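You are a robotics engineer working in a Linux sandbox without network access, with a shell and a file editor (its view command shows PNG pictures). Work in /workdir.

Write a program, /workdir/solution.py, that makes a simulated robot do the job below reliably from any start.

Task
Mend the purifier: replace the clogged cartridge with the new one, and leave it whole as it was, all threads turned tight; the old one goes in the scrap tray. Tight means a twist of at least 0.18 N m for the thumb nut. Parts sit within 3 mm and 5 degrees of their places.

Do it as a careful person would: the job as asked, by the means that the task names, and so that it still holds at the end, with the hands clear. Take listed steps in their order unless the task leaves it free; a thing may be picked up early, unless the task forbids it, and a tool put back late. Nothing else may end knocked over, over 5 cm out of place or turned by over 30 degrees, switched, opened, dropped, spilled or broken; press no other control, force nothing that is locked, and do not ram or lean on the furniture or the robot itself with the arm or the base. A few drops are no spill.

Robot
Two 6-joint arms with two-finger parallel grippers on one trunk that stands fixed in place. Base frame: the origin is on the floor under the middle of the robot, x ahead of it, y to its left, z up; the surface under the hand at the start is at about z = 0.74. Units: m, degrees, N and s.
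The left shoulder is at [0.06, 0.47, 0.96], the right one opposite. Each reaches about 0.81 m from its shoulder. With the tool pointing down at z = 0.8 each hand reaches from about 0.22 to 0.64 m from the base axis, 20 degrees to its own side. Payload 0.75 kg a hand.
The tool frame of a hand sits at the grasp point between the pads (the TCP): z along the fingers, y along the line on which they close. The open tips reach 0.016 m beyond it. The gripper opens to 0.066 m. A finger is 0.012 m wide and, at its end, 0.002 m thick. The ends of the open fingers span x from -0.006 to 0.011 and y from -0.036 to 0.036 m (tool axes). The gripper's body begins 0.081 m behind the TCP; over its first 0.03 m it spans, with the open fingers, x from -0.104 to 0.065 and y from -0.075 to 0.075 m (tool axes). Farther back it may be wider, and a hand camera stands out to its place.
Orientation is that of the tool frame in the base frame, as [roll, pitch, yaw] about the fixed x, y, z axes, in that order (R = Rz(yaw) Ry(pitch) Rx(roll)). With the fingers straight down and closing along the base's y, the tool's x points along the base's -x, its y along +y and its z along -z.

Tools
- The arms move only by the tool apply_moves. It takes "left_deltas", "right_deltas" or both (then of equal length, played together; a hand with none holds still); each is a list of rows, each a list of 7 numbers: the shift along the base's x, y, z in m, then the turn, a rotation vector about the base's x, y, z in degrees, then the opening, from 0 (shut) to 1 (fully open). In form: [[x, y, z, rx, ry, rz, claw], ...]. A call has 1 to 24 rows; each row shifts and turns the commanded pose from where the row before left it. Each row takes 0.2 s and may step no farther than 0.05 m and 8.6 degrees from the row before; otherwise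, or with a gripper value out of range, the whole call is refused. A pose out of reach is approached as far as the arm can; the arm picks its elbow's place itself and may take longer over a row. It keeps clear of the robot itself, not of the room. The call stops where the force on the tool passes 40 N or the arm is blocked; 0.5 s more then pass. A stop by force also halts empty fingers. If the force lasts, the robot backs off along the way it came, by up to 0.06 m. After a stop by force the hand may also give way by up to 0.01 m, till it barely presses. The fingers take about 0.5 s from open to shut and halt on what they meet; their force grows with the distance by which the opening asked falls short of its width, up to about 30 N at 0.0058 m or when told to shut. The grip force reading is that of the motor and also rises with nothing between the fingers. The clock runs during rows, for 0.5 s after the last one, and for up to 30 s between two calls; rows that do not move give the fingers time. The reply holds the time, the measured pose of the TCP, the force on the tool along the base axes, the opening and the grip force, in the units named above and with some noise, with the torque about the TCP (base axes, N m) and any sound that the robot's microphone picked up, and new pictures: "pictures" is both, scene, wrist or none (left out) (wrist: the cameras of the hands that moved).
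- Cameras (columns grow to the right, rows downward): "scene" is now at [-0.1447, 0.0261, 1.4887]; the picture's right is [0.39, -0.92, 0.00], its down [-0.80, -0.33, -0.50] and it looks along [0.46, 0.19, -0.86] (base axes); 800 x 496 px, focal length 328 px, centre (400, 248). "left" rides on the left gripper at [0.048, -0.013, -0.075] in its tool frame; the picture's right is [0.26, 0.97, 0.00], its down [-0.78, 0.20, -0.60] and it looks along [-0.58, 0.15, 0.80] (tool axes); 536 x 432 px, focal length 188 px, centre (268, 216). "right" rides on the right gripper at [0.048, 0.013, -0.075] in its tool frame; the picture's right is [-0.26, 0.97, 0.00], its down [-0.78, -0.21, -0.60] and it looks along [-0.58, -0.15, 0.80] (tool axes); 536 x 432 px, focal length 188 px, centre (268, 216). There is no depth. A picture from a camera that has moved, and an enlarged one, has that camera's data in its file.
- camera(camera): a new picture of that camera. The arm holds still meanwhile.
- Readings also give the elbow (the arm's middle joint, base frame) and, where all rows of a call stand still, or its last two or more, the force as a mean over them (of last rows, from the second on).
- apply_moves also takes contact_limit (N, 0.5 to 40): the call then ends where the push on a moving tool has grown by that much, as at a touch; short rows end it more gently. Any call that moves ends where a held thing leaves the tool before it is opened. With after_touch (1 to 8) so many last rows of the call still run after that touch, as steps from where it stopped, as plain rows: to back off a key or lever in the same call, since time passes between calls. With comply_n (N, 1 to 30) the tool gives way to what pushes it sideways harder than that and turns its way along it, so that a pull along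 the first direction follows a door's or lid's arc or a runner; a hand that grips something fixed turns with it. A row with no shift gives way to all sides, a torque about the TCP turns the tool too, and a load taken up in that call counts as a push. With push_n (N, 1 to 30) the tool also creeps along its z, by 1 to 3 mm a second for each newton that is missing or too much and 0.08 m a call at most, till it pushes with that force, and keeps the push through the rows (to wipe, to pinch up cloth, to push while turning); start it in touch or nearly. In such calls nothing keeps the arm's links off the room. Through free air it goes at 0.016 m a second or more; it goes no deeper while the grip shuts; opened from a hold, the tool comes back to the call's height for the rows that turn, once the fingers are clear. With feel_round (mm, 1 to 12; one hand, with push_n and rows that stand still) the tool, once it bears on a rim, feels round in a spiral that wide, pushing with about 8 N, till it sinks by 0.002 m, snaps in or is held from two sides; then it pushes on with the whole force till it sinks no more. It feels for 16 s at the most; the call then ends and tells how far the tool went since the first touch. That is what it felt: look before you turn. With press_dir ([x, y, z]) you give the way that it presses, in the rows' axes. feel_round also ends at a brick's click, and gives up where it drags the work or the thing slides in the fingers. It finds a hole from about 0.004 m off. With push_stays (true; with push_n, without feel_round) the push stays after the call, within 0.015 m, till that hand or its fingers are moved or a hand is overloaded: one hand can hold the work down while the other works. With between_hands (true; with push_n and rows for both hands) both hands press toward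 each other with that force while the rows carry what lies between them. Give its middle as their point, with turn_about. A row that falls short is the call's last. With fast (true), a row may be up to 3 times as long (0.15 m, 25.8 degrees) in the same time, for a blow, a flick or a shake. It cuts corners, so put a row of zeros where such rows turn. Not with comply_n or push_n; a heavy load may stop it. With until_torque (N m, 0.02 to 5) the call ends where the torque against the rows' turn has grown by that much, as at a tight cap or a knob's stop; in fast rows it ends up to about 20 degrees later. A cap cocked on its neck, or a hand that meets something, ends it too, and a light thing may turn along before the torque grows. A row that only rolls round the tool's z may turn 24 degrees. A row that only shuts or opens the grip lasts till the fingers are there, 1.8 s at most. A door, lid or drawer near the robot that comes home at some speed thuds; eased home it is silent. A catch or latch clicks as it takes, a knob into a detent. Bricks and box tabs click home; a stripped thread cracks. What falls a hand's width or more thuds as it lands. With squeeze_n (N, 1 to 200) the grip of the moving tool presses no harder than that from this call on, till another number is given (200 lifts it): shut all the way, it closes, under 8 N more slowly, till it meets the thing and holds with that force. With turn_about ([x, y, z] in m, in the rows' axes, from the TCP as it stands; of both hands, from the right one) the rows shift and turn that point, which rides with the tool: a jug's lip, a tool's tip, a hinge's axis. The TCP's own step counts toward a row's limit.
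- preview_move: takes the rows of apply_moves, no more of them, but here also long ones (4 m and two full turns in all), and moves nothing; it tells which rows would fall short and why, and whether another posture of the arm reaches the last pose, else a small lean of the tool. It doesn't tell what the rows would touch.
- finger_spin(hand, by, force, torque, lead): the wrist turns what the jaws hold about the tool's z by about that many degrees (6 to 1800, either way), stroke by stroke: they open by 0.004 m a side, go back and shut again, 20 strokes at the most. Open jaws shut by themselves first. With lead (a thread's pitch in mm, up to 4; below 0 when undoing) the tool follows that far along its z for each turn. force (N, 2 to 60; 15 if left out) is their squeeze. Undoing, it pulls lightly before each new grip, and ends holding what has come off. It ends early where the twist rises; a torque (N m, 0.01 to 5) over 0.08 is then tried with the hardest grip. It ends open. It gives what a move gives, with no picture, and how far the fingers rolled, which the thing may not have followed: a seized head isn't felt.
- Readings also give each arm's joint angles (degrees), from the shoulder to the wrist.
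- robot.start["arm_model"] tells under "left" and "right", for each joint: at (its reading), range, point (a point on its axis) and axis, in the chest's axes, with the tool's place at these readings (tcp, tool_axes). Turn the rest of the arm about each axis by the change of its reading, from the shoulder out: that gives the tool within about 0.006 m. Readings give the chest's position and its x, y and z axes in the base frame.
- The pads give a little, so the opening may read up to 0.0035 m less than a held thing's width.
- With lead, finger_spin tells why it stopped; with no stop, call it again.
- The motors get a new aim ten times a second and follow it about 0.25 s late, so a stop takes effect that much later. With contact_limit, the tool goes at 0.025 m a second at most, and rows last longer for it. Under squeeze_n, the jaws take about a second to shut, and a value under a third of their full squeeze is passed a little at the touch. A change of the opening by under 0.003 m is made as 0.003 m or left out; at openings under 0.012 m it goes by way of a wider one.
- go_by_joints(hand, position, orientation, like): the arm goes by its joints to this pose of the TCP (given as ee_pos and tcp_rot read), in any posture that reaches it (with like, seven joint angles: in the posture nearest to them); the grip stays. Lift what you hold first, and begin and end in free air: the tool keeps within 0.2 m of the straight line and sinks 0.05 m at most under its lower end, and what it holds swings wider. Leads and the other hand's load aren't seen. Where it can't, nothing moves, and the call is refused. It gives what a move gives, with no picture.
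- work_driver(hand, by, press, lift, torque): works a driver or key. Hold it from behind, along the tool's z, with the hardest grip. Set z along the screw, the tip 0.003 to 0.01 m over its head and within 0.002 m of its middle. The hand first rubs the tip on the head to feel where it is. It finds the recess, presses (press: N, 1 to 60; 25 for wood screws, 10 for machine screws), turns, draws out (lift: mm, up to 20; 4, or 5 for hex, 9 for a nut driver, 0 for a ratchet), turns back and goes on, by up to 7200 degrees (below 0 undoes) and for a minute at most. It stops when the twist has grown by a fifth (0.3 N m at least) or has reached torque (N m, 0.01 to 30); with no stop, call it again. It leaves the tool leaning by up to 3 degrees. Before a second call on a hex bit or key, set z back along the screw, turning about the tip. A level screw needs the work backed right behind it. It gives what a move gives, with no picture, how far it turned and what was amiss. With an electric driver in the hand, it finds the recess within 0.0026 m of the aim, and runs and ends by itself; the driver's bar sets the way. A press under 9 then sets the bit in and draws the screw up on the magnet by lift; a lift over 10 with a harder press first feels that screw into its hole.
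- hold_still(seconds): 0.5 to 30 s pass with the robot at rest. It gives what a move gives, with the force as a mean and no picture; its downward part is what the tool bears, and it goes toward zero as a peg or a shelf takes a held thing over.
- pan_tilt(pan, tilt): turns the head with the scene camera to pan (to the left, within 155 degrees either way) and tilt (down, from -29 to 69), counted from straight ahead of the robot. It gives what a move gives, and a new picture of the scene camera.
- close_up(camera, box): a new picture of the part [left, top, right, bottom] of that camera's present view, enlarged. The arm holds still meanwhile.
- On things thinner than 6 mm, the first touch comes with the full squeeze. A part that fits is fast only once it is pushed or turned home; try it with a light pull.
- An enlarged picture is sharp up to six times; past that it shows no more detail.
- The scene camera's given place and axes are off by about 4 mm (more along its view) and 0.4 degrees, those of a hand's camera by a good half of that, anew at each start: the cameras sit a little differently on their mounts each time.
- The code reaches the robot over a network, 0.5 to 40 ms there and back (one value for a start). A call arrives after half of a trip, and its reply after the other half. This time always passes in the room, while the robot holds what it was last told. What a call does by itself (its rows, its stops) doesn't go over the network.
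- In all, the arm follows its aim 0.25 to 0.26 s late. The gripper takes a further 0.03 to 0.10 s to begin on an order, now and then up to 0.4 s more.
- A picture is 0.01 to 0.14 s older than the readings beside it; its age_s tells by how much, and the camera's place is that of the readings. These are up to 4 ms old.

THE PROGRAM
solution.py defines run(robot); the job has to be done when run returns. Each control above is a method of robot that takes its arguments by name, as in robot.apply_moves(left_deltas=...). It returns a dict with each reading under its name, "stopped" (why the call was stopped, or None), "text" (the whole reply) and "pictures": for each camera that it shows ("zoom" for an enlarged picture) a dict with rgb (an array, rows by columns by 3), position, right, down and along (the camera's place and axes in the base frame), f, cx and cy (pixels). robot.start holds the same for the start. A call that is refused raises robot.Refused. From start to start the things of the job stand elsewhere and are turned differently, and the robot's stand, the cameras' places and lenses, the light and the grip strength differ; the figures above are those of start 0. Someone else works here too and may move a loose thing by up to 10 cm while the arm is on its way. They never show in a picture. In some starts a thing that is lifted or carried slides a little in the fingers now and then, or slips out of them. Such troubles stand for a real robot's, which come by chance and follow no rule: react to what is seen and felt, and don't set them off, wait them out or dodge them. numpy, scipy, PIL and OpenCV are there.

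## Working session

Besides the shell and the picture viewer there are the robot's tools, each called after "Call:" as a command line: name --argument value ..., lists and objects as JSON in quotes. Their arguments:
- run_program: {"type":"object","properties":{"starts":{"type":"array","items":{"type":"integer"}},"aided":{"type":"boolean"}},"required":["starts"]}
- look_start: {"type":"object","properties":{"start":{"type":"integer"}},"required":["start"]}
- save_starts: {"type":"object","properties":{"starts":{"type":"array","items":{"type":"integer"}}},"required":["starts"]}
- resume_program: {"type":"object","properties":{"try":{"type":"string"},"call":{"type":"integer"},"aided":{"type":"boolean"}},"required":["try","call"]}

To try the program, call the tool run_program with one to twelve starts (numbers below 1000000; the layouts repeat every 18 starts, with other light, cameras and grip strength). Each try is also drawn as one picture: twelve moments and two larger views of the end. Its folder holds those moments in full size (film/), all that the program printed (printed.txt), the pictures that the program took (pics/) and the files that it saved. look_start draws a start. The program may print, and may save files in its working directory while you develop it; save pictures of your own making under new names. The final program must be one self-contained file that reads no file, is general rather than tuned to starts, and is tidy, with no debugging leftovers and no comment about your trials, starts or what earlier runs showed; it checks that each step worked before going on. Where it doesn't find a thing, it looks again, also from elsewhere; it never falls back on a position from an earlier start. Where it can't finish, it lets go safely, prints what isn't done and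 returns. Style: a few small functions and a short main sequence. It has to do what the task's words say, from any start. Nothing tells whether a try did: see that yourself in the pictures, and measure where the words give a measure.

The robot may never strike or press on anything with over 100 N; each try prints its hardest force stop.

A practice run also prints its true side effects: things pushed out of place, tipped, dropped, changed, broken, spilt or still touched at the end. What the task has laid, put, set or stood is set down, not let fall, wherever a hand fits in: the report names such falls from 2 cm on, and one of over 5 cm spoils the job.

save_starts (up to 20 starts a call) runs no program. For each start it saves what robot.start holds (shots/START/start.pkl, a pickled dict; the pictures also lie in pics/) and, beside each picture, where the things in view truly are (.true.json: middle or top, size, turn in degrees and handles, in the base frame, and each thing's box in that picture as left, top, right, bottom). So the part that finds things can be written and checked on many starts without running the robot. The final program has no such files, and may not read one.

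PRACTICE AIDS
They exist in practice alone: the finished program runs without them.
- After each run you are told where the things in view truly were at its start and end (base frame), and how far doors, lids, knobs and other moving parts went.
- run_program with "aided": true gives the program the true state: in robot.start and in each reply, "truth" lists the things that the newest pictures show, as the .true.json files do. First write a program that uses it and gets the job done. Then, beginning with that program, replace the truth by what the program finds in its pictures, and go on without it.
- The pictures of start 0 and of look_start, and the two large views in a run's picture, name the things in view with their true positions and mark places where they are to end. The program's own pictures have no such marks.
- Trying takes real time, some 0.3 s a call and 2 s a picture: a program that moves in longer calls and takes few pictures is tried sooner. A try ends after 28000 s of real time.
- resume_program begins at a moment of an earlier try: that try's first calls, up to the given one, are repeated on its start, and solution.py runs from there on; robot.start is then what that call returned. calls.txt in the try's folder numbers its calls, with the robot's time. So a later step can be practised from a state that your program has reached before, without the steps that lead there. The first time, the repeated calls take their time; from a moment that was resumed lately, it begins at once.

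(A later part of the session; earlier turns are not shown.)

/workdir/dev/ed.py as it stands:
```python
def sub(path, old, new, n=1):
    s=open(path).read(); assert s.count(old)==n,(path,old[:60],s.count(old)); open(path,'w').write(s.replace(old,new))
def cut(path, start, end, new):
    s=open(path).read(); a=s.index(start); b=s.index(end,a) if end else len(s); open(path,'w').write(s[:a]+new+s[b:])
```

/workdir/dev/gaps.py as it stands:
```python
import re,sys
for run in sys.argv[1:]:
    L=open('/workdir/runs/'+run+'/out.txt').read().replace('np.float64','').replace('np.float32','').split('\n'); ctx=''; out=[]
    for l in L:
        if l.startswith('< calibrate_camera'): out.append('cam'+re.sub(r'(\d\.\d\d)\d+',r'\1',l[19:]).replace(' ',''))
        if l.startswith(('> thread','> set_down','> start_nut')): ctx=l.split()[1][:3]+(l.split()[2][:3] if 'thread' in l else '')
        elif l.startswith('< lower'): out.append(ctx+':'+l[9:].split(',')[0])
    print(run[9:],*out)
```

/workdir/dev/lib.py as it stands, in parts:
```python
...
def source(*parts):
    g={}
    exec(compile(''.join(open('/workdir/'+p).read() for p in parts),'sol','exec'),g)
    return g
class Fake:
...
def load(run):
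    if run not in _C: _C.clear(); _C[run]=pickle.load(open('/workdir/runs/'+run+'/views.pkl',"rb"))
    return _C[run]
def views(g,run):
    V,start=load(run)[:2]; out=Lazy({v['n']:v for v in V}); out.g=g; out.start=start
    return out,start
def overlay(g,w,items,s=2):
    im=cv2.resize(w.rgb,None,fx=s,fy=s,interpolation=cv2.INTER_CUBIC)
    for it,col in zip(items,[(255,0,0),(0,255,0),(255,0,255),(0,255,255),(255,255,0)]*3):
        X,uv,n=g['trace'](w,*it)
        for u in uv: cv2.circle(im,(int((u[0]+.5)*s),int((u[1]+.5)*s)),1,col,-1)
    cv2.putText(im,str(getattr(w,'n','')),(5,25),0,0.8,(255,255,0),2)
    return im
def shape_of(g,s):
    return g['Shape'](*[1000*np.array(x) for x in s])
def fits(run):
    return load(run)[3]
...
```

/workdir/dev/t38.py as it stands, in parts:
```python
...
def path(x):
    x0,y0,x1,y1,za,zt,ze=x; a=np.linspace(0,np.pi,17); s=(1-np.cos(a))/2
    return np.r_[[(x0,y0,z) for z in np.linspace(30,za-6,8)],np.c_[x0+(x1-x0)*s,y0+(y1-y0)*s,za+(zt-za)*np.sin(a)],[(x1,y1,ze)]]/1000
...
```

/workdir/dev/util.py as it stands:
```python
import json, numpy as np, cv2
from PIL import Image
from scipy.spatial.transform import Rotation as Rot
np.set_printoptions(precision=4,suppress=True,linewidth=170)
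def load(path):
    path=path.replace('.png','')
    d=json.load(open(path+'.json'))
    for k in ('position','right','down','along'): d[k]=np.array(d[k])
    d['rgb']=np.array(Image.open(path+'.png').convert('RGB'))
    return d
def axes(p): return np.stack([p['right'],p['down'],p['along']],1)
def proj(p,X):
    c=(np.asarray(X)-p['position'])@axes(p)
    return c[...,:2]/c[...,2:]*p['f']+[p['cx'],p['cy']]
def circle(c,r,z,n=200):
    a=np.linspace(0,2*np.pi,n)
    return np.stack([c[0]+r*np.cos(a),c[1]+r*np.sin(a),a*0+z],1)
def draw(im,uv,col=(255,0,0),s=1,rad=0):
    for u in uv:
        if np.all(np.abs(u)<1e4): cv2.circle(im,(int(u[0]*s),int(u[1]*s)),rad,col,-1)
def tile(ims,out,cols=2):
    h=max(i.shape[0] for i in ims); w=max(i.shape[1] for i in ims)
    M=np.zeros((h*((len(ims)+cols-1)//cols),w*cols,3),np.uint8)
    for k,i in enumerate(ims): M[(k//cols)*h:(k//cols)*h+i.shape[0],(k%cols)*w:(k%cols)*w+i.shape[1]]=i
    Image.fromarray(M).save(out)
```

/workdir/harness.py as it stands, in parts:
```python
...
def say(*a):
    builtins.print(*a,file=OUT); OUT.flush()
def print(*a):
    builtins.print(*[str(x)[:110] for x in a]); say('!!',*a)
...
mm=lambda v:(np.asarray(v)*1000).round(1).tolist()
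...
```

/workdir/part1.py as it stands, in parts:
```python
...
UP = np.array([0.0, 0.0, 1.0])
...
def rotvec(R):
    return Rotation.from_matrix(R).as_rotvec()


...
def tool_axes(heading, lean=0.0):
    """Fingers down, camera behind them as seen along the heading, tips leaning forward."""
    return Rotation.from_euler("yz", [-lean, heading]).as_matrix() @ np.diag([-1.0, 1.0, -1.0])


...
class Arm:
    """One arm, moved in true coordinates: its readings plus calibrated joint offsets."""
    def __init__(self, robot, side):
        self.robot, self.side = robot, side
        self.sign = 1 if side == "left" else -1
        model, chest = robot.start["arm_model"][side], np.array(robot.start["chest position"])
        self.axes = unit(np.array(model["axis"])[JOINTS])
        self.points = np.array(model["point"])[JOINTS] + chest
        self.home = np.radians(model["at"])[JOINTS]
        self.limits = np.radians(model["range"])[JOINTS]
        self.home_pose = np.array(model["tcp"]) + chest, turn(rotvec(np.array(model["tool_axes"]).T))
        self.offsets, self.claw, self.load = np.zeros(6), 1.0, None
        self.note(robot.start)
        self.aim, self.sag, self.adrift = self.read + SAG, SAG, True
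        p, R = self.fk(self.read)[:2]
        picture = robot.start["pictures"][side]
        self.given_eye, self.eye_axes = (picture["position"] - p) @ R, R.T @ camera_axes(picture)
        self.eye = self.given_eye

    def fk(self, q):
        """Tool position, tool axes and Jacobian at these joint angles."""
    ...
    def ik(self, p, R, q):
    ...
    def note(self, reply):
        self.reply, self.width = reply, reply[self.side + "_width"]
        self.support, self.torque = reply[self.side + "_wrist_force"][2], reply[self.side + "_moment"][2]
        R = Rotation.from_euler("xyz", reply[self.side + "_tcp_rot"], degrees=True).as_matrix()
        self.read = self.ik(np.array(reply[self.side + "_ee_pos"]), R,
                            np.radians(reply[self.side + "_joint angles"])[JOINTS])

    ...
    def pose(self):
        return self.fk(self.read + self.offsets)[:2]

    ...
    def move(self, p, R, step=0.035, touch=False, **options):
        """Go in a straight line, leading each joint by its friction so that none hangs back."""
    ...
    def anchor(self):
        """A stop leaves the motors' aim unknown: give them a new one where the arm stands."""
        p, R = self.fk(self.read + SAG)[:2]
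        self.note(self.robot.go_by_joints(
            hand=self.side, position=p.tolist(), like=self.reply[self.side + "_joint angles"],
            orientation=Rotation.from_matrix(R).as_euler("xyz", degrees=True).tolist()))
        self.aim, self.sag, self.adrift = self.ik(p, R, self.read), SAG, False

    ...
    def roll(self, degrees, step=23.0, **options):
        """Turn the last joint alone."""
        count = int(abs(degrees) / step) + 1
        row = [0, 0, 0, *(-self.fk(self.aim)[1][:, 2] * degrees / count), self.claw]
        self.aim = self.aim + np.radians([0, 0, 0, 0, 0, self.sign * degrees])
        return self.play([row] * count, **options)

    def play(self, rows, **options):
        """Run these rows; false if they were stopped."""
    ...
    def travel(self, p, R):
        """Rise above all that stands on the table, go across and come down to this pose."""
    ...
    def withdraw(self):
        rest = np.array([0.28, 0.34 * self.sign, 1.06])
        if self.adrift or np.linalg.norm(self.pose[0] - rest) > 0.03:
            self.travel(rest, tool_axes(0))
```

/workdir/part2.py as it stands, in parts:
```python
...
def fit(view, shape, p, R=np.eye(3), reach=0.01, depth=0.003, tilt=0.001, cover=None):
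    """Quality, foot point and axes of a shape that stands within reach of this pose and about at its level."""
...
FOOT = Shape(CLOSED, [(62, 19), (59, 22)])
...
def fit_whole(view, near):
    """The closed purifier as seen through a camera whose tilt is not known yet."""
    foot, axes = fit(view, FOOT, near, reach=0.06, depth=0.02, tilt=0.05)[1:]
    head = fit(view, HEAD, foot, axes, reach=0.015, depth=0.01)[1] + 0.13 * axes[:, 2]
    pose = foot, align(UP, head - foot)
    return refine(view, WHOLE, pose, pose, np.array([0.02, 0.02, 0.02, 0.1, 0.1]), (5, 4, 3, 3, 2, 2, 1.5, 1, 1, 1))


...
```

```bash
cd /workdir && cat > dev/exp_roll.py <<'E'


def _exp(robot):
    arm = Arm(robot, "left")
    R = tool_axes(np.radians(-56))
    p = np.array([0.35, 0.04, 1.05])
    Arm(robot, "right").withdraw()
    arm.travel(p, R)
    arm.anchor()
    arm.move(p - 0.02 * UP, R)
    def show(tag):
        say(tag, 'twist %6.1f' % arm.twist, 'aim-read', np.degrees(arm.aim - arm.read).round(2), 'read', np.degrees(arm.read).round(2), mm(arm.pose[0]))
    show('start')
    arm.roll(158 - arm.twist); show('at158')
    for opts in ({}, {'until_torque': 0.2}, {}):
        say(opts)
        for sign in (-1, 1):
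            for k in range(7):
                arm.roll(sign * 45, step=15.1, **(opts if sign < 0 else {})); show('S')
        for k in range(2):
            arm.roll(-315, step=15, **opts); show('long')
            arm.roll(315); show('back')
    for d in (0.1, 0.1, 0.1, 0.1, 0.1, -0.1, -0.1, -0.1, -0.1, -0.1, -0.1):
        before = arm.fk(arm.aim); arm.aim = arm.aim + np.radians([d, 0, 0, 0, 0, 0]); aim = arm.fk(arm.aim)
        arm.play([[*(aim[0] - before[0]), *np.degrees(rotvec(aim[1] @ before[1].T)), 1]]); show('j1 %.1f' % d)
_run = _exp
E
cat part1.py part2.py part3.py harness.py dev/exp_roll.py > solution.py; cp part1.py part1_v3.py; cp part2.py part2_v3.py; cp part3.py part3_v3.py
```

```text
(no output)
```

Call:
run_program --starts '[109]' --aided true

```text
start 109: the program ran to its end; ended at 117 s after 72 calls; force stops 0; side effects: none; picture: runs/013_start109/film.png
truly, at the start (base frame, m): purifier base middle [0.352, 0.033, 0.811], turned -126.0 degrees; centring ring middle [0.356, 0.039, 0.766], turned -126.0 degrees; centring ring middle [0.356, 0.039, 0.834], turned -126.0 degrees; carbon block middle [0.356, 0.039, 0.849], turned -126.0 degrees; clear housing middle [0.356, 0.039, 0.812], turned -126.0 degrees; housing lid middle [0.356, 0.039, 0.864], turned -126.0 degrees; new cartridge middle [0.416, 0.297, 0.759], turned 4.0 degrees; thumb nut middle [0.356, 0.039, 0.879], turned -126.0 degrees; clogged cartridge middle [0.356, 0.039, 0.8], turned -126.0 degrees; filter scrap top [0.379, -0.326, 0.744], turned -71.0 degrees; scrap tray middle [0.379, -0.326, 0.755], turned -71.0 degrees; leaflet middle [0.623, -0.235, 0.873], turned -94.0 degrees; parts board middle [0.407, 0.195, 0.752], turned -91.0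 degrees
truly, at the end (base frame, m): purifier base middle [0.352, 0.033, 0.811], turned -126.0 degrees; centring ring middle [0.356, 0.039, 0.766], turned -126.0 degrees; centring ring middle [0.356, 0.039, 0.834], turned -126.0 degrees; carbon block middle [0.356, 0.039, 0.849], turned -126.0 degrees; clear housing middle [0.356, 0.039, 0.812], turned -126.0 degrees; housing lid middle [0.356, 0.039, 0.864], turned -126.0 degrees; new cartridge middle [0.416, 0.297, 0.759], turned 4.0 degrees; thumb nut middle [0.356, 0.039, 0.879], turned -126.0 degrees; clogged cartridge middle [0.356, 0.039, 0.8], turned -126.0 degrees; filter scrap top [0.379, -0.326, 0.744], turned -71.0 degrees; parts board middle [0.407, 0.195, 0.752], turned -91.0 degrees; scrap tray middle [0.379, -0.326, 0.755], turned -71.0 degrees; leaflet middle [0.623, -0.235, 0.873], turned -94.0 degrees
```

```bash
cd /workdir && grep -v '^   #' runs/013_start109/out.txt | cut -c1-200
```

```text
start twist    0.0 aim-read [-0.12 -2.07 -0.26 -0.   -0.24 -0.18] read [ 56.07  36.78  41.58   0.1  102.39   0.04] [349.3, 39.5, 1025.5]
at158 twist  157.5 aim-read [-0.11 -1.59 -0.24  0.03 -0.08  0.29] read [ 56.06  36.3   41.56   0.07 102.23 157.53] [349.5, 39.7, 1029.9]
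{}
S twist  113.1 aim-read [-0.1  -1.71 -0.77 -0.1   0.31 -0.32] read [ 56.05  36.42  42.09   0.2  101.84 113.14] [349.4, 39.3, 1026.1]
S twist   68.0 aim-read [-0.09 -1.58 -0.96 -0.05  0.44 -0.2 ] read [ 56.04  36.29  42.28   0.15 101.71  68.02] [349.5, 39.5, 1026.3]
S twist   23.0 aim-read [-0.09 -1.65 -0.74 -0.12  0.07 -0.22] read [ 56.04  36.36  42.06   0.22 102.08  23.04] [348.9, 39.9, 1026.8]
S twist  -21.9 aim-read [-0.07 -1.61 -0.55 -0.09 -0.01 -0.3 ] read [ 56.03  36.32  41.87   0.19 102.16 -21.88] [349.1, 39.9, 1028.2]
S twist  -66.9 aim-read [-0.09 -1.65 -0.51  0.02  0.04 -0.29] read [ 56.05  36.36  41.83   0.08 102.11 -66.88] [349.4, 39.8, 1028.0]
S twist -111.9 aim-read [-0.06 -1.54 -0.89  0.03  0.35 -0.26] read [  56.01   36.25   42.21    0.07  101.8  -111.92] [349.7, 40.0, 1027.1]
S twist -156.8 aim-read [-0.09 -1.39 -1.11  0.04  0.53 -0.38] read [  56.04   36.1    42.43    0.06  101.62 -156.79] [349.5, 40.0, 1027.3]
S twist -112.4 aim-read [-0.05 -1.47 -0.91  0.03  0.31  0.25] read [  56.01   36.18   42.23    0.07  101.84 -112.43] [349.6, 40.3, 1027.6]
S twist  -67.4 aim-read [-0.07 -1.45 -0.52  0.24  0.08  0.27] read [ 56.03  36.16  41.83  -0.14 102.07 -67.45] [350.1, 40.4, 1029.8]
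S twist  -22.5 aim-read [-0.05 -1.39  0.07  0.17 -0.41  0.28] read [ 56.    36.1   41.25  -0.07 102.56 -22.46] [349.9, 40.7, 1033.3]
S twist   22.5 aim-read [-0.07 -1.4   0.11  0.03 -0.44  0.33] read [ 56.03  36.11  41.21   0.07 102.59  22.49] [349.4, 40.3, 1033.4]
S twist   67.5 aim-read [-0.03 -1.43 -0.02 -0.3  -0.32  0.3 ] read [ 55.98  36.14  41.34   0.4  102.47  67.52] [348.9, 39.8, 1032.5]
S twist  112.4 aim-read [-0.02 -1.44 -0.02 -0.32 -0.19  0.41] read [ 55.97  36.15  41.34   0.42 102.34 112.41] [349.2, 39.5, 1032.4]
S twist  157.6 aim-read [-0.05 -1.4  -1.16 -0.01  0.74  0.25] read [ 56.    36.11  42.48   0.11 101.41 157.57] [350.1, 39.6, 1026.9]
long twist -156.9 aim-read [-0.05 -1.45 -0.67  0.12  0.34 -0.33] read [  56.     36.16   41.99   -0.02  101.81 -156.85] [350.3, 40.0, 1029.0]
back twist  157.5 aim-read [ 0.   -1.4  -1.07 -0.2   0.57  0.36] read [ 55.95  36.11  42.39   0.3  101.58 157.46] [349.7, 39.8, 1027.4]
long twist -156.8 aim-read [-0.02 -1.3  -0.59  0.2   0.28 -0.39] read [  55.98   36.     41.91   -0.1   101.87 -156.79] [350.6, 40.4, 1030.8]
back twist  157.5 aim-read [-0.   -1.34 -1.14 -0.22  0.89  0.35] read [ 55.96  36.05  42.46   0.32 101.25 157.47] [350.1, 39.0, 1027.6]
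{'until_torque': 0.2}
S twist  113.1 aim-read [-0.02 -1.28 -1.36 -0.3   0.77 -0.28] read [ 55.97  35.99  42.68   0.4  101.38 113.1 ] [349.2, 39.6, 1027.0]
S twist   68.3 aim-read [ 0.03 -1.24 -0.18 -0.4  -0.38 -0.46] read [ 55.93  35.95  41.5    0.5  102.53  68.29] [348.6, 40.6, 1033.4]
S twist   23.3 aim-read [ 0.02 -1.24  0.69 -0.12 -1.01 -0.51] read [ 55.93  35.95  40.63   0.22 103.16  23.33] [349.2, 41.2, 1037.8]
S twist  -21.8 aim-read [ 0.02 -1.32  0.41  0.33 -0.66 -0.41] read [ 55.93  36.03  40.91  -0.23 102.81 -21.77] [350.8, 41.5, 1035.7]
S twist  -66.9 aim-read [ 0.02 -1.43  0.45  0.49 -0.57 -0.28] read [ 55.93  36.14  40.87  -0.39 102.72 -66.9 ] [351.5, 41.4, 1034.9]
S twist -111.8 aim-read [-0.02 -1.39 -1.11  0.46  0.71 -0.33] read [  55.98   36.1    42.43   -0.36  101.44 -111.84] [351.5, 40.6, 1027.3]
S twist -157.1 aim-read [-0.01 -1.24 -1.58  0.17  0.91 -0.07] read [  55.96   35.95   42.9    -0.07  101.24 -157.1 ] [350.5, 40.7, 1026.2]
S twist -112.3 aim-read [ 0.   -1.33 -1.16  0.33  0.75  0.16] read [  55.95   36.04   42.48   -0.23  101.4  -112.34] [351.3, 40.5, 1027.6]
S twist  -67.4 aim-read [-0.04 -1.27  0.03  0.54 -0.44  0.18] read [ 55.99  35.98  41.29  -0.44 102.59 -67.35] [350.8, 41.8, 1034.2]
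S twist  -22.3 aim-read [-0.07 -1.22  0.17  0.32 -0.52  0.1 ] read [ 56.02  35.93  41.15  -0.22 102.67 -22.28] [350.0, 41.2, 1035.4]
S twist   22.6 aim-read [-0.02 -1.15  0.43  0.01 -0.79  0.18] read [ 55.97  35.86  40.89   0.09 102.94  22.64] [349.3, 41.2, 1037.3]
S twist   67.3 aim-read [ 0.01 -1.24 -0.1  -0.38 -0.25  0.52] read [ 55.94  35.95  41.42   0.48 102.4   67.3 ] [348.9, 40.0, 1033.8]
S twist  112.5 aim-read [ 0.08 -1.23 -0.64 -0.55  0.19  0.36] read [ 55.87  35.94  41.96   0.65 101.96 112.46] [349.1, 39.9, 1031.2]
S twist  157.6 aim-read [ 0.06 -1.19 -1.46 -0.37  0.9   0.18] read [ 55.9   35.9   42.78   0.47 101.25 157.64] [349.6, 39.8, 1027.3]
long twist -156.7 aim-read [-0.09 -1.37 -1.45  0.25  1.09 -0.45] read [  56.04   36.08   42.77   -0.15  101.06 -156.73] [350.7, 39.5, 1025.7]
back twist  157.4 aim-read [ 0.09 -1.38 -1.34 -0.28  1.    0.43] read [ 55.87  36.09  42.66   0.38 101.15 157.39] [350.6, 39.4, 1026.2]
long twist -156.5 aim-read [-0.11 -1.42 -1.33  0.4   0.84 -0.63] read [  56.06   36.13   42.65   -0.3   101.31 -156.54] [350.7, 40.1, 1025.9]
back twist  157.7 aim-read [ 0.16 -1.28 -1.6  -0.33  1.03  0.09] read [ 55.8   35.99  42.92   0.43 101.12 157.73] [350.6, 40.2, 1025.8]
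{}
S twist  113.0 aim-read [ 0.18 -1.16 -1.2  -0.4   0.52 -0.2 ] read [ 55.77  35.87  42.52   0.5  101.63 113.02] [350.1, 40.9, 1028.9]
S twist   68.3 aim-read [ 0.18 -1.07 -0.35 -0.7  -0.18 -0.48] read [ 55.78  35.78  41.67   0.8  102.33  68.3 ] [348.9, 40.7, 1034.1]
S twist   23.1 aim-read [ 0.18 -1.19  0.59 -0.26 -1.02 -0.29] read [ 55.78  35.9   40.73   0.36 103.17  23.11] [349.8, 42.0, 1037.8]
S twist  -21.8 aim-read [ 0.12 -1.49  1.13  0.27 -1.34 -0.42] read [ 55.83  36.2   40.19  -0.17 103.48 -21.76] [351.1, 42.3, 1037.8]
S twist  -66.5 aim-read [-0.16 -1.38 -0.23  0.83 -0.2  -0.69] read [ 56.12  36.09  41.54  -0.73 102.35 -66.49] [350.9, 41.4, 1031.9]
S twist -111.6 aim-read [-0.17 -1.51 -1.14  0.73  0.75 -0.63] read [  56.12   36.22   42.46   -0.63  101.4  -111.55] [351.3, 40.2, 1026.0]
S twist -156.6 aim-read [-0.22 -1.1  -1.87  0.24  1.46 -0.57] read [  56.17   35.81   43.19   -0.14  100.69 -156.61] [349.7, 38.9, 1026.0]
S twist -112.2 aim-read [-0.2  -1.03 -1.66  0.71  1.11  0.04] read [  56.15   35.74   42.98   -0.61  101.04 -112.22] [350.7, 40.5, 1027.7]
S twist  -67.1 aim-read [-0.16 -0.96 -0.06  0.76 -0.43 -0.09] read [ 56.11  35.66  41.38  -0.66 102.58 -67.09] [350.2, 42.1, 1036.6]
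S twist  -22.3 aim-read [-0.17 -1.32  0.92  0.63 -1.37  0.07] read [ 56.12  36.03  40.39  -0.53 103.52 -22.25] [349.5, 42.2, 1038.3]
S twist   22.8 aim-read [-0.1  -1.63  1.47 -0.05 -1.76 -0.02] read [ 56.05  36.34  39.85   0.15 103.91  22.84] [348.3, 41.0, 1038.3]
S twist   67.5 aim-read [ 0.15 -1.73  0.57 -0.68 -0.76  0.29] read [ 55.81  36.44  40.75   0.78 102.91  67.53] [349.3, 39.8, 1032.8]
S twist  112.6 aim-read [ 0.22 -1.77 -0.71 -0.84  0.39  0.26] read [ 55.73  36.48  42.03   0.94 101.76 112.57] [350.0, 39.1, 1025.9]
S twist  157.6 aim-read [ 0.23 -1.34 -1.35 -0.5   0.99  0.24] read [ 55.72  36.05  42.67   0.6  101.16 157.59] [351.0, 39.8, 1026.5]
long twist -156.4 aim-read [-0.17 -1.16 -1.72  0.62  1.21 -0.75] read [  56.12   35.87   43.04   -0.52  100.94 -156.43] [350.9, 40.2, 1026.2]
back twist  157.7 aim-read [ 0.23 -1.35 -1.31 -0.45  1.1   0.14] read [ 55.72  36.06  42.63   0.55 101.05 157.68] [351.4, 39.5, 1026.6]
long twist -156.6 aim-read [-0.17 -0.92 -2.16  0.37  1.61 -0.6 ] read [  56.12   35.63   43.48   -0.27  100.54 -156.57] [350.2, 39.7, 1026.2]
back twist  157.8 aim-read [ 0.18 -0.74 -2.52 -0.39  1.83  0.01] read [ 55.78  35.45  43.84   0.49 100.32 157.82] [350.5, 40.3, 1025.9]
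j1 0.1 twist  157.9 aim-read [ 0.32 -0.69 -2.55 -0.35  1.71 -0.05] read [ 55.74  35.4   43.87   0.45 100.44 157.87] [350.6, 41.0, 1026.2]
j1 0.1 twist  158.1 aim-read [ 0.33 -0.82 -1.85 -0.29  1.27 -0.23] read [ 55.82  35.53  43.17   0.39 100.88 158.05] [350.3, 40.4, 1028.7]
j1 0.1 twist  158.1 aim-read [ 0.21 -0.66 -2.42 -0.2   1.71 -0.23] read [ 56.04  35.37  43.74   0.3  100.43 158.05] [348.9, 39.5, 1027.2]
j1 0.1 twist  158.0 aim-read [ 0.28 -0.68 -2.35 -0.2   1.68 -0.16] read [ 56.07  35.39  43.67   0.3  100.47 157.98] [348.7, 39.3, 1027.3]
j1 0.1 twist  158.0 aim-read [ 0.31 -0.68 -2.34 -0.2   1.66 -0.22] read [ 56.14  35.39  43.66   0.3  100.49 158.05] [348.2, 39.0, 1027.4]
j1 -0.1 twist  158.0 aim-read [ 0.18 -0.69 -2.31 -0.2   1.63 -0.16] read [ 56.18  35.4   43.63   0.3  100.52 157.99] [347.9, 38.8, 1027.5]
j1 -0.1 twist  158.0 aim-read [ 0.07 -0.68 -2.28 -0.2   1.6  -0.17] read [ 56.19  35.39  43.6    0.3  100.55 157.99] [347.8, 38.8, 1027.7]
j1 -0.1 twist  158.0 aim-read [-0.03 -0.69 -2.25 -0.2   1.58 -0.17] read [ 56.19  35.4   43.57   0.3  100.57 157.99] [347.8, 38.8, 1027.8]
j1 -0.1 twist  158.0 aim-read [-0.1  -0.64 -2.3  -0.29  1.55 -0.16] read [ 56.16  35.35  43.62   0.39 100.6  157.98] [347.6, 39.0, 1027.9]
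j1 -0.1 twist  158.1 aim-read [-0.1  -0.67 -2.23 -0.29  1.5  -0.26] read [ 56.05  35.38  43.55   0.39 100.65 158.08] [348.4, 39.5, 1028.1]
j1 -0.1 twist  158.0 aim-read [-0.05 -0.53 -2.39 -0.33  1.62 -0.22] read [ 55.91  35.24  43.71   0.43 100.53 158.04] [349.3, 40.3, 1028.5]
```

```bash
cd /workdir && cat > dev/t18.py <<'E'
from lib import *
from scipy.spatial.transform import Rotation as Ro
g=source('part1.py','part2.py'); run,side=sys.argv[1:3]; a,b=map(int,sys.argv[3:5])
V,start,tape,F=load(run); arm=g['Arm'](Fake(start),side); cmd=None
for i,(n,kw,r) in enumerate(tape):
    if n=='go_by_joints' and kw['hand']==side:
        cmd=np.array(kw['position']),Ro.from_euler('xyz',kw['orientation'],degrees=True).as_matrix()
    if n=='apply_moves' and side+'_deltas' in kw and cmd:
        for row in kw[side+'_deltas']: cmd=cmd[0]+row[:3],g['turn'](np.radians(row[3:6]))@cmd[1]
        arm.note(r); q=arm.ik(*cmd,arm.read)
        if a<=i<b: print(i,'twist %6.1f'%arm.twist,'cmd z',(cmd[1][:,2]*57.3).round(2)[:2],'cmd-read',np.degrees(q-arm.read).round(2), r['stopped'] or '')
E
python dev/t18.py 013_start109 left 0 100
```

```text
6 twist    0.0 cmd z [ 0.97 -1.6 ] cmd-read [-0.12 -2.07 -0.26 -0.   -0.24 -0.18] 
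7 twist  157.5 cmd z [ 0.97 -1.6 ] cmd-read [-0.1  -1.67 -0.11  0.04 -0.22  0.3 ] 
8 twist  113.1 cmd z [ 0.9  -1.61] cmd-read [-0.12 -1.73 -0.74 -0.    0.27 -0.32] 
9 twist   68.0 cmd z [ 0.87 -1.54] cmd-read [-0.11 -1.48 -1.15  0.04  0.61 -0.21] 
10 twist   23.0 cmd z [ 0.91 -1.46] cmd-read [-0.08 -1.48 -1.06 -0.14  0.35 -0.21] 
11 twist  -21.9 cmd z [ 1.03 -1.45] cmd-read [-0.02 -1.49 -0.76 -0.25  0.17 -0.27] 
12 twist  -66.9 cmd z [ 1.11 -1.55] cmd-read [-0.02 -1.7  -0.41 -0.18 -0.07 -0.26] 
13 twist -111.9 cmd z [ 1.09 -1.71] cmd-read [-0.03 -1.77 -0.48 -0.06 -0.04 -0.24] 
14 twist -156.8 cmd z [ 0.94 -1.81] cmd-read [-0.13 -1.65 -0.65  0.16  0.09 -0.4 ] 
15 twist -112.4 cmd z [ 1.12 -1.7 ] cmd-read [-0.01 -1.71 -0.49 -0.09 -0.1   0.27] 
16 twist  -67.4 cmd z [ 1.14 -1.51] cmd-read [ 0.02 -1.48 -0.46 -0.01  0.01  0.31] 
17 twist  -22.5 cmd z [ 1.01 -1.38] cmd-read [ 0.02 -1.18 -0.31 -0.01 -0.09  0.31] 
18 twist   22.5 cmd z [ 0.83 -1.41] cmd-read [-0.08 -1.1  -0.42  0.05  0.03  0.33] 
19 twist   67.5 cmd z [ 0.74 -1.57] cmd-read [-0.1  -1.27 -0.31 -0.09 -0.07  0.27] 
20 twist  112.4 cmd z [ 0.82 -1.74] cmd-read [-0.1  -1.54  0.15 -0.08 -0.36  0.38] 
21 twist  157.6 cmd z [ 1.01 -1.78] cmd-read [-0.07 -1.69 -0.66  0.07  0.27  0.25] 
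22 twist -156.9 cmd z [ 1.16 -1.65] cmd-read [ 0.02 -1.7  -0.23 -0.04 -0.09 -0.29] 
23 twist  157.5 cmd z [ 1.01 -1.8 ] cmd-read [-0.02 -1.71 -0.52 -0.11  0.05  0.35] 
24 twist -156.8 cmd z [ 1.19 -1.67] cmd-read [ 0.05 -1.57 -0.1   0.03 -0.19 -0.35] 
25 twist  157.5 cmd z [ 1.02 -1.83] cmd-read [-0.03 -1.68 -0.53 -0.12  0.33  0.34] 
26 twist  113.1 cmd z [ 0.78 -1.8 ] cmd-read [-0.13 -1.41 -1.12  0.02  0.54 -0.32] 
27 twist   68.3 cmd z [ 0.64 -1.59] cmd-read [-0.08 -1.03 -0.55 -0.09 -0.05 -0.51] 
28 twist   23.3 cmd z [ 0.72 -1.34] cmd-read [-0.01 -0.79 -0.12 -0.04 -0.3  -0.52] 
29 twist  -21.8 cmd z [ 0.97 -1.23] cmd-read [ 0.11 -0.92 -0.29  0.09 -0.05 -0.37] 
30 twist  -66.9 cmd z [ 1.24 -1.36] cmd-read [ 0.17 -1.37  0.33  0.07 -0.5  -0.21] 
31 twist -111.8 cmd z [ 1.32 -1.66] cmd-read [ 0.1  -1.72 -0.52  0.15  0.15 -0.28] 
32 twist -157.1 cmd z [ 1.14 -1.93] cmd-read [-0.01 -1.76 -0.66  0.19  0.05 -0.07] 
33 twist -112.3 cmd z [ 1.34 -1.65] cmd-read [ 0.13 -1.67 -0.55 -0.01  0.18  0.22] 
34 twist  -67.4 cmd z [ 1.26 -1.31] cmd-read [ 0.13 -1.18 -0.13  0.08 -0.32  0.25] 
35 twist  -22.3 cmd z [ 0.96 -1.15] cmd-read [ 0.03 -0.73 -0.7   0.05  0.23  0.14] 
36 twist   22.6 cmd z [ 0.63 -1.28] cmd-read [-0.06 -0.58 -0.59  0.13  0.11  0.16] 
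37 twist   67.3 cmd z [ 0.51 -1.62] cmd-read [-0.14 -0.97 -0.58  0.05  0.17  0.46] 
38 twist  112.5 cmd z [ 0.69 -1.93] cmd-read [-0.08 -1.44 -0.25 -0.08 -0.16  0.3 ] 
39 twist  157.6 cmd z [ 1.06 -2.  ] cmd-read [ 0.   -1.74 -0.48 -0.2   0.    0.16] 
40 twist -156.7 cmd z [ 1.36 -1.78] cmd-read [ 0.01 -1.88 -0.54 -0.01  0.25 -0.39] 
41 twist  157.4 cmd z [ 1.06 -2.03] cmd-read [ 0.03 -1.96 -0.31 -0.1   0.06  0.41] 
42 twist -156.5 cmd z [ 1.38 -1.79] cmd-read [-0.   -1.96 -0.37  0.13 -0.05 -0.58] 
43 twist  157.7 cmd z [ 1.07 -2.05] cmd-read [ 0.1  -1.89 -0.52 -0.14  0.04  0.07] 
44 twist  113.0 cmd z [ 0.65 -2.  ] cmd-read [-0.01 -1.42 -0.75  0.14  0.11 -0.28] 
45 twist   68.3 cmd z [ 0.41 -1.64] cmd-read [-0.02 -0.75 -0.92 -0.17  0.32 -0.56] 
46 twist   23.1 cmd z [ 0.52 -1.22] cmd-read [ 0.11 -0.46 -0.7  -0.08  0.11 -0.31] 
47 twist  -21.8 cmd z [ 0.92 -1.  ] cmd-read [ 0.24 -0.81 -0.08 -0.06 -0.29 -0.37] 
48 twist  -66.5 cmd z [ 1.36 -1.16] cmd-read [ 0.08 -1.2  -0.55  0.19  0.06 -0.59] 
49 twist -111.6 cmd z [ 1.54 -1.6 ] cmd-read [ 0.04 -1.95 -0.37  0.19  0.03 -0.53] 
50 twist -156.6 cmd z [ 1.34 -2.05] cmd-read [-0.18 -1.88 -0.49  0.16  0.2  -0.55] 
51 twist -112.2 cmd z [ 1.57 -1.6 ] cmd-read [ 0.02 -1.48 -0.86  0.14  0.37  0.14] 
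52 twist  -67.1 cmd z [ 1.39 -1.12] cmd-read [ 0.1  -0.75 -0.43  0.07 -0.13  0.02] 
53 twist  -22.3 cmd z [ 0.91 -0.93] cmd-read [-0.04 -0.55 -0.45  0.28 -0.18  0.13] 
54 twist   22.8 cmd z [ 0.44 -1.16] cmd-read [-0.18 -0.77 -0.05  0.16 -0.44 -0.05] 
55 twist   67.5 cmd z [ 0.29 -1.67] cmd-read [-0.09 -1.35 -0.1  -0.02 -0.17  0.19] 
56 twist  112.6 cmd z [ 0.57 -2.13] cmd-read [-0.02 -2.11 -0.12 -0.15 -0.15  0.15] 
57 twist  157.6 cmd z [ 1.11 -2.23] cmd-read [ 0.15 -2.16  0.1  -0.25 -0.32  0.2 ] 
58 twist -156.4 cmd z [ 1.56 -1.9 ] cmd-read [-0.03 -1.94 -0.35  0.26 -0.04 -0.68] 
59 twist  157.7 cmd z [ 1.11 -2.26] cmd-read [ 0.14 -2.2   0.19 -0.18 -0.26  0.1 ] 
60 twist -156.6 cmd z [ 1.58 -1.91] cmd-read [-0.03 -1.72 -0.74  0.01  0.31 -0.53] 
61 twist  157.8 cmd z [ 1.12 -2.28] cmd-read [ 0.09 -1.62 -0.97 -0.12  0.42 -0.03] 
62 twist  157.9 cmd z [ 1.12 -2.28] cmd-read [ 0.22 -1.57 -1.   -0.08  0.31 -0.09] 
63 twist  158.1 cmd z [ 1.11 -2.28] cmd-read [ 0.24 -1.69 -0.29 -0.02 -0.14 -0.27] 
64 twist  158.1 cmd z [ 1.11 -2.29] cmd-read [ 0.12 -1.53 -0.86  0.07  0.31 -0.27] 
65 twist  158.0 cmd z [ 1.1  -2.29] cmd-read [ 0.19 -1.56 -0.8   0.07  0.27 -0.2 ] 
66 twist  158.0 cmd z [ 1.1  -2.29] cmd-read [ 0.22 -1.56 -0.79  0.07  0.25 -0.27] 
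67 twist  158.0 cmd z [ 1.1  -2.29] cmd-read [ 0.08 -1.56 -0.75  0.07  0.23 -0.2 ] 
68 twist  158.0 cmd z [ 1.11 -2.29] cmd-read [-0.03 -1.56 -0.73  0.07  0.19 -0.21] 
69 twist  158.0 cmd z [ 1.11 -2.28] cmd-read [-0.13 -1.56 -0.69  0.07  0.17 -0.21] 
70 twist  158.0 cmd z [ 1.12 -2.28] cmd-read [-0.2  -1.52 -0.75 -0.02  0.14 -0.2 ] 
71 twist  158.1 cmd z [ 1.12 -2.28] cmd-read [-0.19 -1.54 -0.67 -0.02  0.09 -0.3 ] 
72 twist  158.0 cmd z [ 1.12 -2.28] cmd-read [-0.15 -1.4  -0.84 -0.06  0.21 -0.26] 
```

```bash
cd /workdir && python - <<'E'
import sys; sys.path.insert(0,'dev')
from ed import *
sub('part1.py','''        self.offsets, self.claw, self.load = np.zeros(6), 1.0, None
''','''        self.points[5], self.axes[5] = self.home_pose[0], -self.sign * self.home_pose[1][:, 2]
        self.offsets, self.claw, self.load = np.zeros(6), 1.0, None
''')
E
python - <<'E'
import pickle,numpy as np
s=pickle.load(open('/workdir/shots/0/start.pkl','rb'))
for side in ('left','right'):
    m=s['arm_model'][side]; print(m['axis'][6],m['tool_axes'][2],m['point'][6],m['tcp'])
E
cat > dev/t19.py <<'E'
from lib import *
import glob
g=source('part1.py','part2.py'); globals().update({k:v for k,v in g.items() if k[0]!='_'})
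for run in sorted(glob.glob('/workdir/runs/012*')):
    run=run.split('/')[-1]; W,start=views(g,run); F=fits(run); T=[t for t in start['truth'] if t['name']=='purifier base'][0]['centre']
    fs=[f for f in F if len(f['shape'][1])==2 and f['args'][0]==0.025 and f['args'][1]==0.005][:10]; o=[]
    for f in fs:
        r=fit(W[f['n']],FOOT,f['p'],np.eye(3),0.025,0.02,0.05); true=np.linalg.norm(r[1][:2]-T[:2])<0.05
        w=fit_whole(W[f['n']],f['p']); t2=np.linalg.norm(w[1][:2]-T[:2])<0.05
        o.append(('T' if true else 'f')+'%.2f/'%(r[0])+('T' if t2 else 'f')+'%.2f'%w[0])
    print(run[-3:],*o)
E
python dev/t19.py
```

```text
[0.0132, -0.0039, 0.9999] [-0.0124, 0.0039, -0.9999] [0.385, 0.3421, 0.1452] [0.3838, 0.3425, 0.0502]
[-0.0095, -0.0137, -0.9999] [-0.0087, -0.0137, -0.9999] [0.3499, -0.0519, 0.1635] [0.3491, -0.0532, 0.0685]
108 T0.62/T0.69 f0.32/f0.30 f0.30/f0.29 f0.31/f0.29 T0.60/T0.69 f0.42/f0.41 f0.40/f0.40 f0.36/f0.28 f0.21/f0.34 f0.18/f0.35
109 T0.76/T0.78
110 T0.72/T0.74
111 f0.14/f0.09 T0.73/T0.75 f0.23/f0.14 f0.18/f0.33 T0.45/T0.37 f0.33/f0.27 f0.09/f0.14 T0.55/f0.33 f0.46/f0.45 f0.16/f0.14
112 f0.14/f0.13 T0.63/T0.69 f0.20/f0.19 f0.18/f0.15 T0.58/T0.65 f0.30/f0.31 f0.10/f0.14 f0.41/f0.40 T0.69/T0.69 f0.32/f0.12
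113 T0.76/T0.78
114 T0.59/T0.60 f0.12/f0.17 f0.22/f0.17 f0.18/f0.23 T0.50/T0.40 f0.29/f0.31 f0.09/f0.08 f0.16/f0.18 T0.56/T0.50 f0.20/f0.21
115 f0.20/f0.25 T0.70/T0.59
116 T0.70/T0.74 f0.23/f0.27 f0.28/f0.29 f0.18/f0.18 f0.15/f0.15 T0.67/T0.73 f0.28/f0.22 f0.21/f0.23 f0.36/f0.25 T0.53/T0.51
117 T0.68/T0.69 f0.25/f0.18 f0.11/f0.13 f0.18/f0.21 T0.50/T0.43 f0.20/f0.25 f0.07/f0.08 f0.14/f0.15 T0.37/T0.47 f0.40/f0.38
118 T0.59/T0.42 f0.24/f0.23 f0.25/f0.22 f0.22/f0.29 T0.59/T0.67 f0.15/f0.06 f0.20/f0.19 f0.35/f0.25 T0.68/T0.69 T0.70/T0.53
119 f0.20/f0.36 T0.77/T0.78 f0.32/f0.28 f0.32/f0.28 T0.61/T0.30 f0.18/f0.22 f0.31/f0.29 f0.26/f0.59 T0.56/T0.46 f0.38/f0.31
```

```bash
cd /workdir && cat > dev/t20.py <<'E'
from lib import *
import glob
for run in sorted(glob.glob('/workdir/runs/012*'))+sorted(glob.glob('/workdir/runs/01[01]*')):
    run=run.split('/')[-1]; V,start,tape,F=load(run); tr={v['n']:v['truth'] for v in V}
    fs=[f for f in F if len(f['shape'][1])==6 and f['args'][0]==0.025 and f['args'][1]==0.005]; o={}
    for f in fs:
        T=[t['centre'] for t in tr[f['n']] or [] if t['name']=='new cartridge']
        true=bool(T) and np.linalg.norm((f['out'][1]+0.03*f['out'][2][:,2])[:2]-T[0][:2])<0.025
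        o[f['n']]=max(o.get(f['n'],(0,0)),(f['out'][0],true))
    print(run,*[('T' if t else 'f')+'%.2f'%q for q,t in o.values()])
E
python dev/t20.py; python dev/gaps.py $(ls runs | grep ^012)
```

```text
012_start108 f0.53 f0.38 f0.38 f0.45 T0.76
012_start109 T0.81
012_start110 f0.41 f0.43 f0.37 f0.30 T0.71
012_start111 T0.68
012_start112
012_start113 f0.34 f0.44 f0.34 f0.29 T0.49 f0.35 f0.25 f0.52 T0.43 f0.30 f0.65 f0.30 f0.41 f0.23 f0.41 T0.78
012_start114 T0.81
012_start115 T0.61
012_start116
012_start117 T0.55 f0.44 f0.29 f0.49 T0.65
012_start118 f0.35 f0.68 f0.36 f0.30 f0.50 f0.29 T0.32 f0.26 f0.29 f0.45 f0.64 T0.76
012_start119 T0.71
010_start1
010_start2
010_start3
010_start5
010_start6
010_start7
011_start3
011_start4
011_start7
108 cam((0.79),[0.6,-2.2,0.2]) cam((0.85),[0.7,0.5,-0.3]) cam((0.79),[0.6,-2.2,0.2]) cam((0.82),[0.7,0.5,-0.3]) set:-1.0 set:1.8 set:0.9 set:-0.0 set:0.5 thrnew:46.4 thrnew:46.0 thrnew:2.0 thrcen:1.9 thrcar:44.0 thrcar:45.7 thrcar:1.5 thrhou:2.4 sta:-0.8
109 cam((0.65),[-3.1,-0.1,1.7]) cam((0.75),[-2.4,-0.3,4.7]) set:0.8 set:-0.9 set:1.2 set:-0.2 set:-0.0 set:-0.7 thrnew:2.1 thrcen:52.9 thrcen:52.4 thrcen:-0.3 thrcar:1.6 thrhou:1.8 sta:-1.8
110 cam((0.91),[3.1,0.7,1.1]) cam((0.85),[2.7,0.8,1.2]) set:3.2 set:1.4 set:1.5 set:0.0 set:0.6 set:2.1 thrnew:46.5 thrnew:45.6 thrnew:45.9 thrnew:2.0 thrcen:52.6 thrcen:54.8 thrcen:52.7 thrcen:3.1 thrcar:2.1 thrhou:9.8 thrhou:10.6 thrhou:10.8 thrhou:9.2 thrhou:3.3 sta:0.8
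111 cam((0.91),[1.6,1.1,1.2]) cam((0.72),[2.5,0.6,2.8]) set:-1.6 set:1.4 set:0.5 set:0.2 set:1.2 thrnew:2.0 thrcen:52.3
112 cam((0.91),[-0.3,-0.7,-1.7]) cam((0.87),[-3.0,-1.2,2.0]) cam((0.90),[-0.3,-0.7,-1.7]) cam((0.90),[-3.0,-1.2,2.0]) cam((0.89),[-0.3,-0.7,-1.7]) cam((0.90),[-3.0,-1.2,2.0]) cam((0.90),[-0.3,-0.7,-1.7]) cam((0.90),[-3.0,-1.2,2.0]) cam((0.90),[-0.3,-0.7,-1.7]) cam((0.90),[-3.0,-1.2,2.0])
113 cam((0.52),[-1.2,-0.5,0.2]) cam((0.77),[2.8,0.6,-1.5]) set:-0.9 set:1.5 set:0.7 set:-0.0 set:-0.0 thrnew:46.2 thrnew:45.8 thrnew:45.9 thrnew:46.0 thrnew:46.1 thrnew:46.5 thrnew:46.0 thrnew:46.6 thrnew:1.9 thrcen:1.9 thrcar:1.4 thrhou:1.9 sta:-2.6
114 cam((0.50),[2.1,3.8,0.8]) cam((0.83),[-0.0,1.8,3.9]) cam((0.46),[2.1,3.8,0.7]) cam((0.84),[-0.1,1.8,3.9]) set:0.7 set:1.3 set:1.1 set:0.8 set:0.4 set:1.5 thrnew:47.4 thrnew:47.6 thrnew:3.3 thrcen:53.1 thrcen:51.6 thrcen:54.6 thrcen:45.6 thrcen:40.4 thrcen:32.8 thrcen:33.3 thrcen:33.4 thrcen:32.7 thrcen:32.5 thrcen:4.1 thrcar:2.7 thrhou:9.8 thrhou:11.0 thrhou:11.7 thrhou:3.3 sta:-0.3 sta:0.7
115 cam((0.86),[-1.6,0.7,2.0]) cam((0.88),[0.9,-1.6,2.0]) set:-2.2 set:0.5 set:-1.3 set:-0.0 set:0.0 thrnew:2.2 thrcen:52.8 thrcen:52.7 thrcen:1.0 thrcar:1.1 thrhou:2.3 sta:-1.4
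116 cam((0.92),[1.2,-1.7,-1.5]) cam((0.84),[-0.1,1.6,1.8]) cam((0.90),[1.2,-1.7,-1.5]) cam((0.85),[-0.1,1.6,1.8]) cam((0.90),[1.2,-1.7,-1.5]) cam((0.85),[-0.1,1.5,1.8]) cam((0.90),[1.2,-1.7,-1.5]) cam((0.85),[-0.1,1.6,1.8]) cam((0.90),[1.2,-1.7,-1.5]) cam((0.85),[-0.1,1.6,1.8])
117 cam((0.84),[-2.1,-0.4,3.3]) cam((0.55),[0.9,-2.5,-2.8]) set:-0.6 set:-2.1 set:1.0 set:-1.6 set:-0.1 set:-0.5 thrnew:2.6 thrcen:52.4 thrcen:52.5 thrcen:0.0 thrcar:44.6 thrcar:46.2 thrcar:44.7 thrcar:1.6 thrhou:2.6 thrhou:2.0 sta:-2.5
118 cam((0.90),[2.7,3.7,1.3]) cam((0.88),[-0.9,-0.5,1.8]) set:-1.0 set:1.5 set:0.5 set:0.7 set:2.0 thrnew:3.2 thrcen:53.9 thrcen:54.6 thrcen:53.2 thrcen:54.6 thrcen:2.7 thrcar:44.6 thrcar:46.1 thrcar:4.9 thrhou:12.8 thrhou:10.0 thrhou:2.8 sta:-2.7
119 cam((0.34),[2.1,0.0,1.7]) cam((0.89),[0.8,-2.4,1.5])
```

```bash
cd /workdir && cat > dev/t21.py <<'E'
from lib import *
g=source('part1.py','part2.py'); ims=[]
for run in ('012_start113','012_start118','012_start108'):
    V,start,tape,F=load(run); W,_=views(g,run); tr={v['n']:v['truth'] for v in V}
    fs=[f for f in F if len(f['shape'][1])==6 and f['args'][0]==0.025 and f['args'][1]==0.005]; o={}
    for f in fs:
        if f['out'][0]>o.get(f['n'],{'out':[0]})['out'][0]: o[f['n']]=f
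    for n,f in o.items():
        if f['out'][0]>0.51 and f['out'][0]<0.7:
            print(run,n,f['out'][0],f['out'][1],f['out'][2][:,2],[t['centre'] for t in tr[n] or [] if t['name']=='new cartridge'])
            ims.append(overlay(g,W[n],[(shape_of(g,f['shape']),*f['out'][1:])],1))
cv2.imwrite('pics/a.png',tile(ims,3)[...,::-1])
E
python dev/t21.py; grep -n '^> find\|^< find\|^!!\|^> pick' runs/012_start113/out.txt runs/012_start118/out.txt | cut -c1-190
```

```text
012_start113 57 0.5176572739801013 [0.5548 0.4243 0.7602] [ 0.0117  0.9999 -0.0001] [[0.459, 0.324, 0.78]]
012_start113 62 0.6464805584665994 [ 0.5047 -0.1632  0.7616] [-0.1293  0.9916  0.0001] [[0.459, 0.324, 0.78]]
012_start118 61 0.6822208821686098 [ 0.4741 -0.3613  0.7606] [0.04   0.9992 0.    ] [[0.386, 0.312, 0.78]]
012_start118 82 0.6363578169285102 [0.5369 0.2023 0.7585] [-0.8668  0.4987 -0.0012] [[0.386, 0.312, 0.78]]
012_start108 123 0.533703542653261 [ 0.5172 -0.0168  0.7594] [ 0.0784  0.9969 -0.0024] [[0.442, 0.328, 0.78]]
runs/012_start113/out.txt:12:> find  purifier
runs/012_start113/out.txt:17:< find (array([0.3732, 0.132 , 0.7425]), array([-0.0001, -0.0006,  1.    ]))
runs/012_start113/out.txt:75:> find_tray 
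runs/012_start113/out.txt:81:> find  new cartridge
runs/012_start113/out.txt:176:< find (array([ 0.5047, -0.1632,  0.7616]), array([-0.1293,  0.9916,  0.0001]))
runs/012_start113/out.txt:177:> pick  right new cartridge
runs/012_start113/out.txt:184:!! Mishap: the new cartridge is not where it was
runs/012_start113/out.txt:188:> find  new cartridge
runs/012_start113/out.txt:234:< find (array([0.465 , 0.3209, 0.7525]), array([-0.0012, -0.0001,  1.    ]))
runs/012_start113/out.txt:375:> pick  left housing with its lid
runs/012_start113/out.txt:411:> pick  left carbon block
runs/012_start113/out.txt:448:> pick  left centring ring
runs/012_start113/out.txt:485:> pick  left clogged cartridge
runs/012_start113/out.txt:552:> pick  left new cartridge
runs/012_start113/out.txt:719:> pick  left centring ring
runs/012_start113/out.txt:781:> pick  left carbon block
runs/012_start113/out.txt:839:> pick  left housing with its lid
runs/012_start113/out.txt:891:> pick  left thumb nut
runs/012_start118/out.txt:12:> find  purifier
runs/012_start118/out.txt:37:< find (array([0.4793, 0.1329, 0.7446]), array([ 0.0007, -0.0004,  1.    ]))
runs/012_start118/out.txt:95:> find_tray 
runs/012_start118/out.txt:101:> find  new cartridge
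runs/012_start118/out.txt:120:< find (array([ 0.4741, -0.3613,  0.7606]), array([0.04  , 0.9992, 0.    ]))
runs/012_start118/out.txt:121:> pick  right new cartridge
runs/012_start118/out.txt:128:!! Mishap: the new cartridge is not where it was
runs/012_start118/out.txt:132:> find  new cartridge
runs/012_start118/out.txt:211:< find (array([0.5369, 0.2023, 0.7585]), array([-0.8668,  0.4987, -0.0012]))
runs/012_start118/out.txt:212:> pick  left new cartridge
runs/012_start118/out.txt:219:!! Mishap: the new cartridge is not where it was
runs/012_start118/out.txt:223:> find  new cartridge
runs/012_start118/out.txt:235:< find (array([0.387 , 0.3141, 0.7522]), array([ 0.0018, -0.0016,  1.    ]))
runs/012_start118/out.txt:365:> pick  left housing with its lid
runs/012_start118/out.txt:403:> pick  left carbon block
runs/012_start118/out.txt:438:> pick  left centring ring
runs/012_start118/out.txt:451:!! Mishap: the fingers missed the centring ring
runs/012_start118/out.txt:456:> pick  left centring ring
runs/012_start118/out.txt:468:!! Mishap: the fingers missed the centring ring
runs/012_start118/out.txt:473:> find  purifier
runs/012_start118/out.txt:479:< find (array([0.4791, 0.13  , 0.7378]), array([ 0.0002, -0.0001,  1.    ]))
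runs/012_start118/out.txt:480:> pick  left centring ring
runs/012_start118/out.txt:515:> pick  left clogged cartridge
runs/012_start118/out.txt:583:> pick  left new cartridge
runs/012_start118/out.txt:659:> pick  left centring ring
runs/012_start118/out.txt:782:> pick  left carbon block
runs/012_start118/out.txt:872:> pick  left housing with its lid
runs/012_start118/out.txt:947:> pick  left thumb nutTraceback (most recent call last):
    format = EXTENSION[ext]
             ~~~~~~~~~^^^^^
KeyError: ''

The above exception was the direct cause of the following exception:

Traceback (most recent call last):
  File "/workdir/dev/t21.py", line 12, in <module>
    cv2.imwrite('pics/a.png',tile(ims,3)[...,::-1])
                             ~~~~^^^^^^^
  File "/workdir/dev/util.py", line 25, in tile
    Image.fromarray(M).save(out)
    ~~~~~~~~~~~~~~~~~~~~~~~^^^^^
ValueError: unknown file extension: 
```

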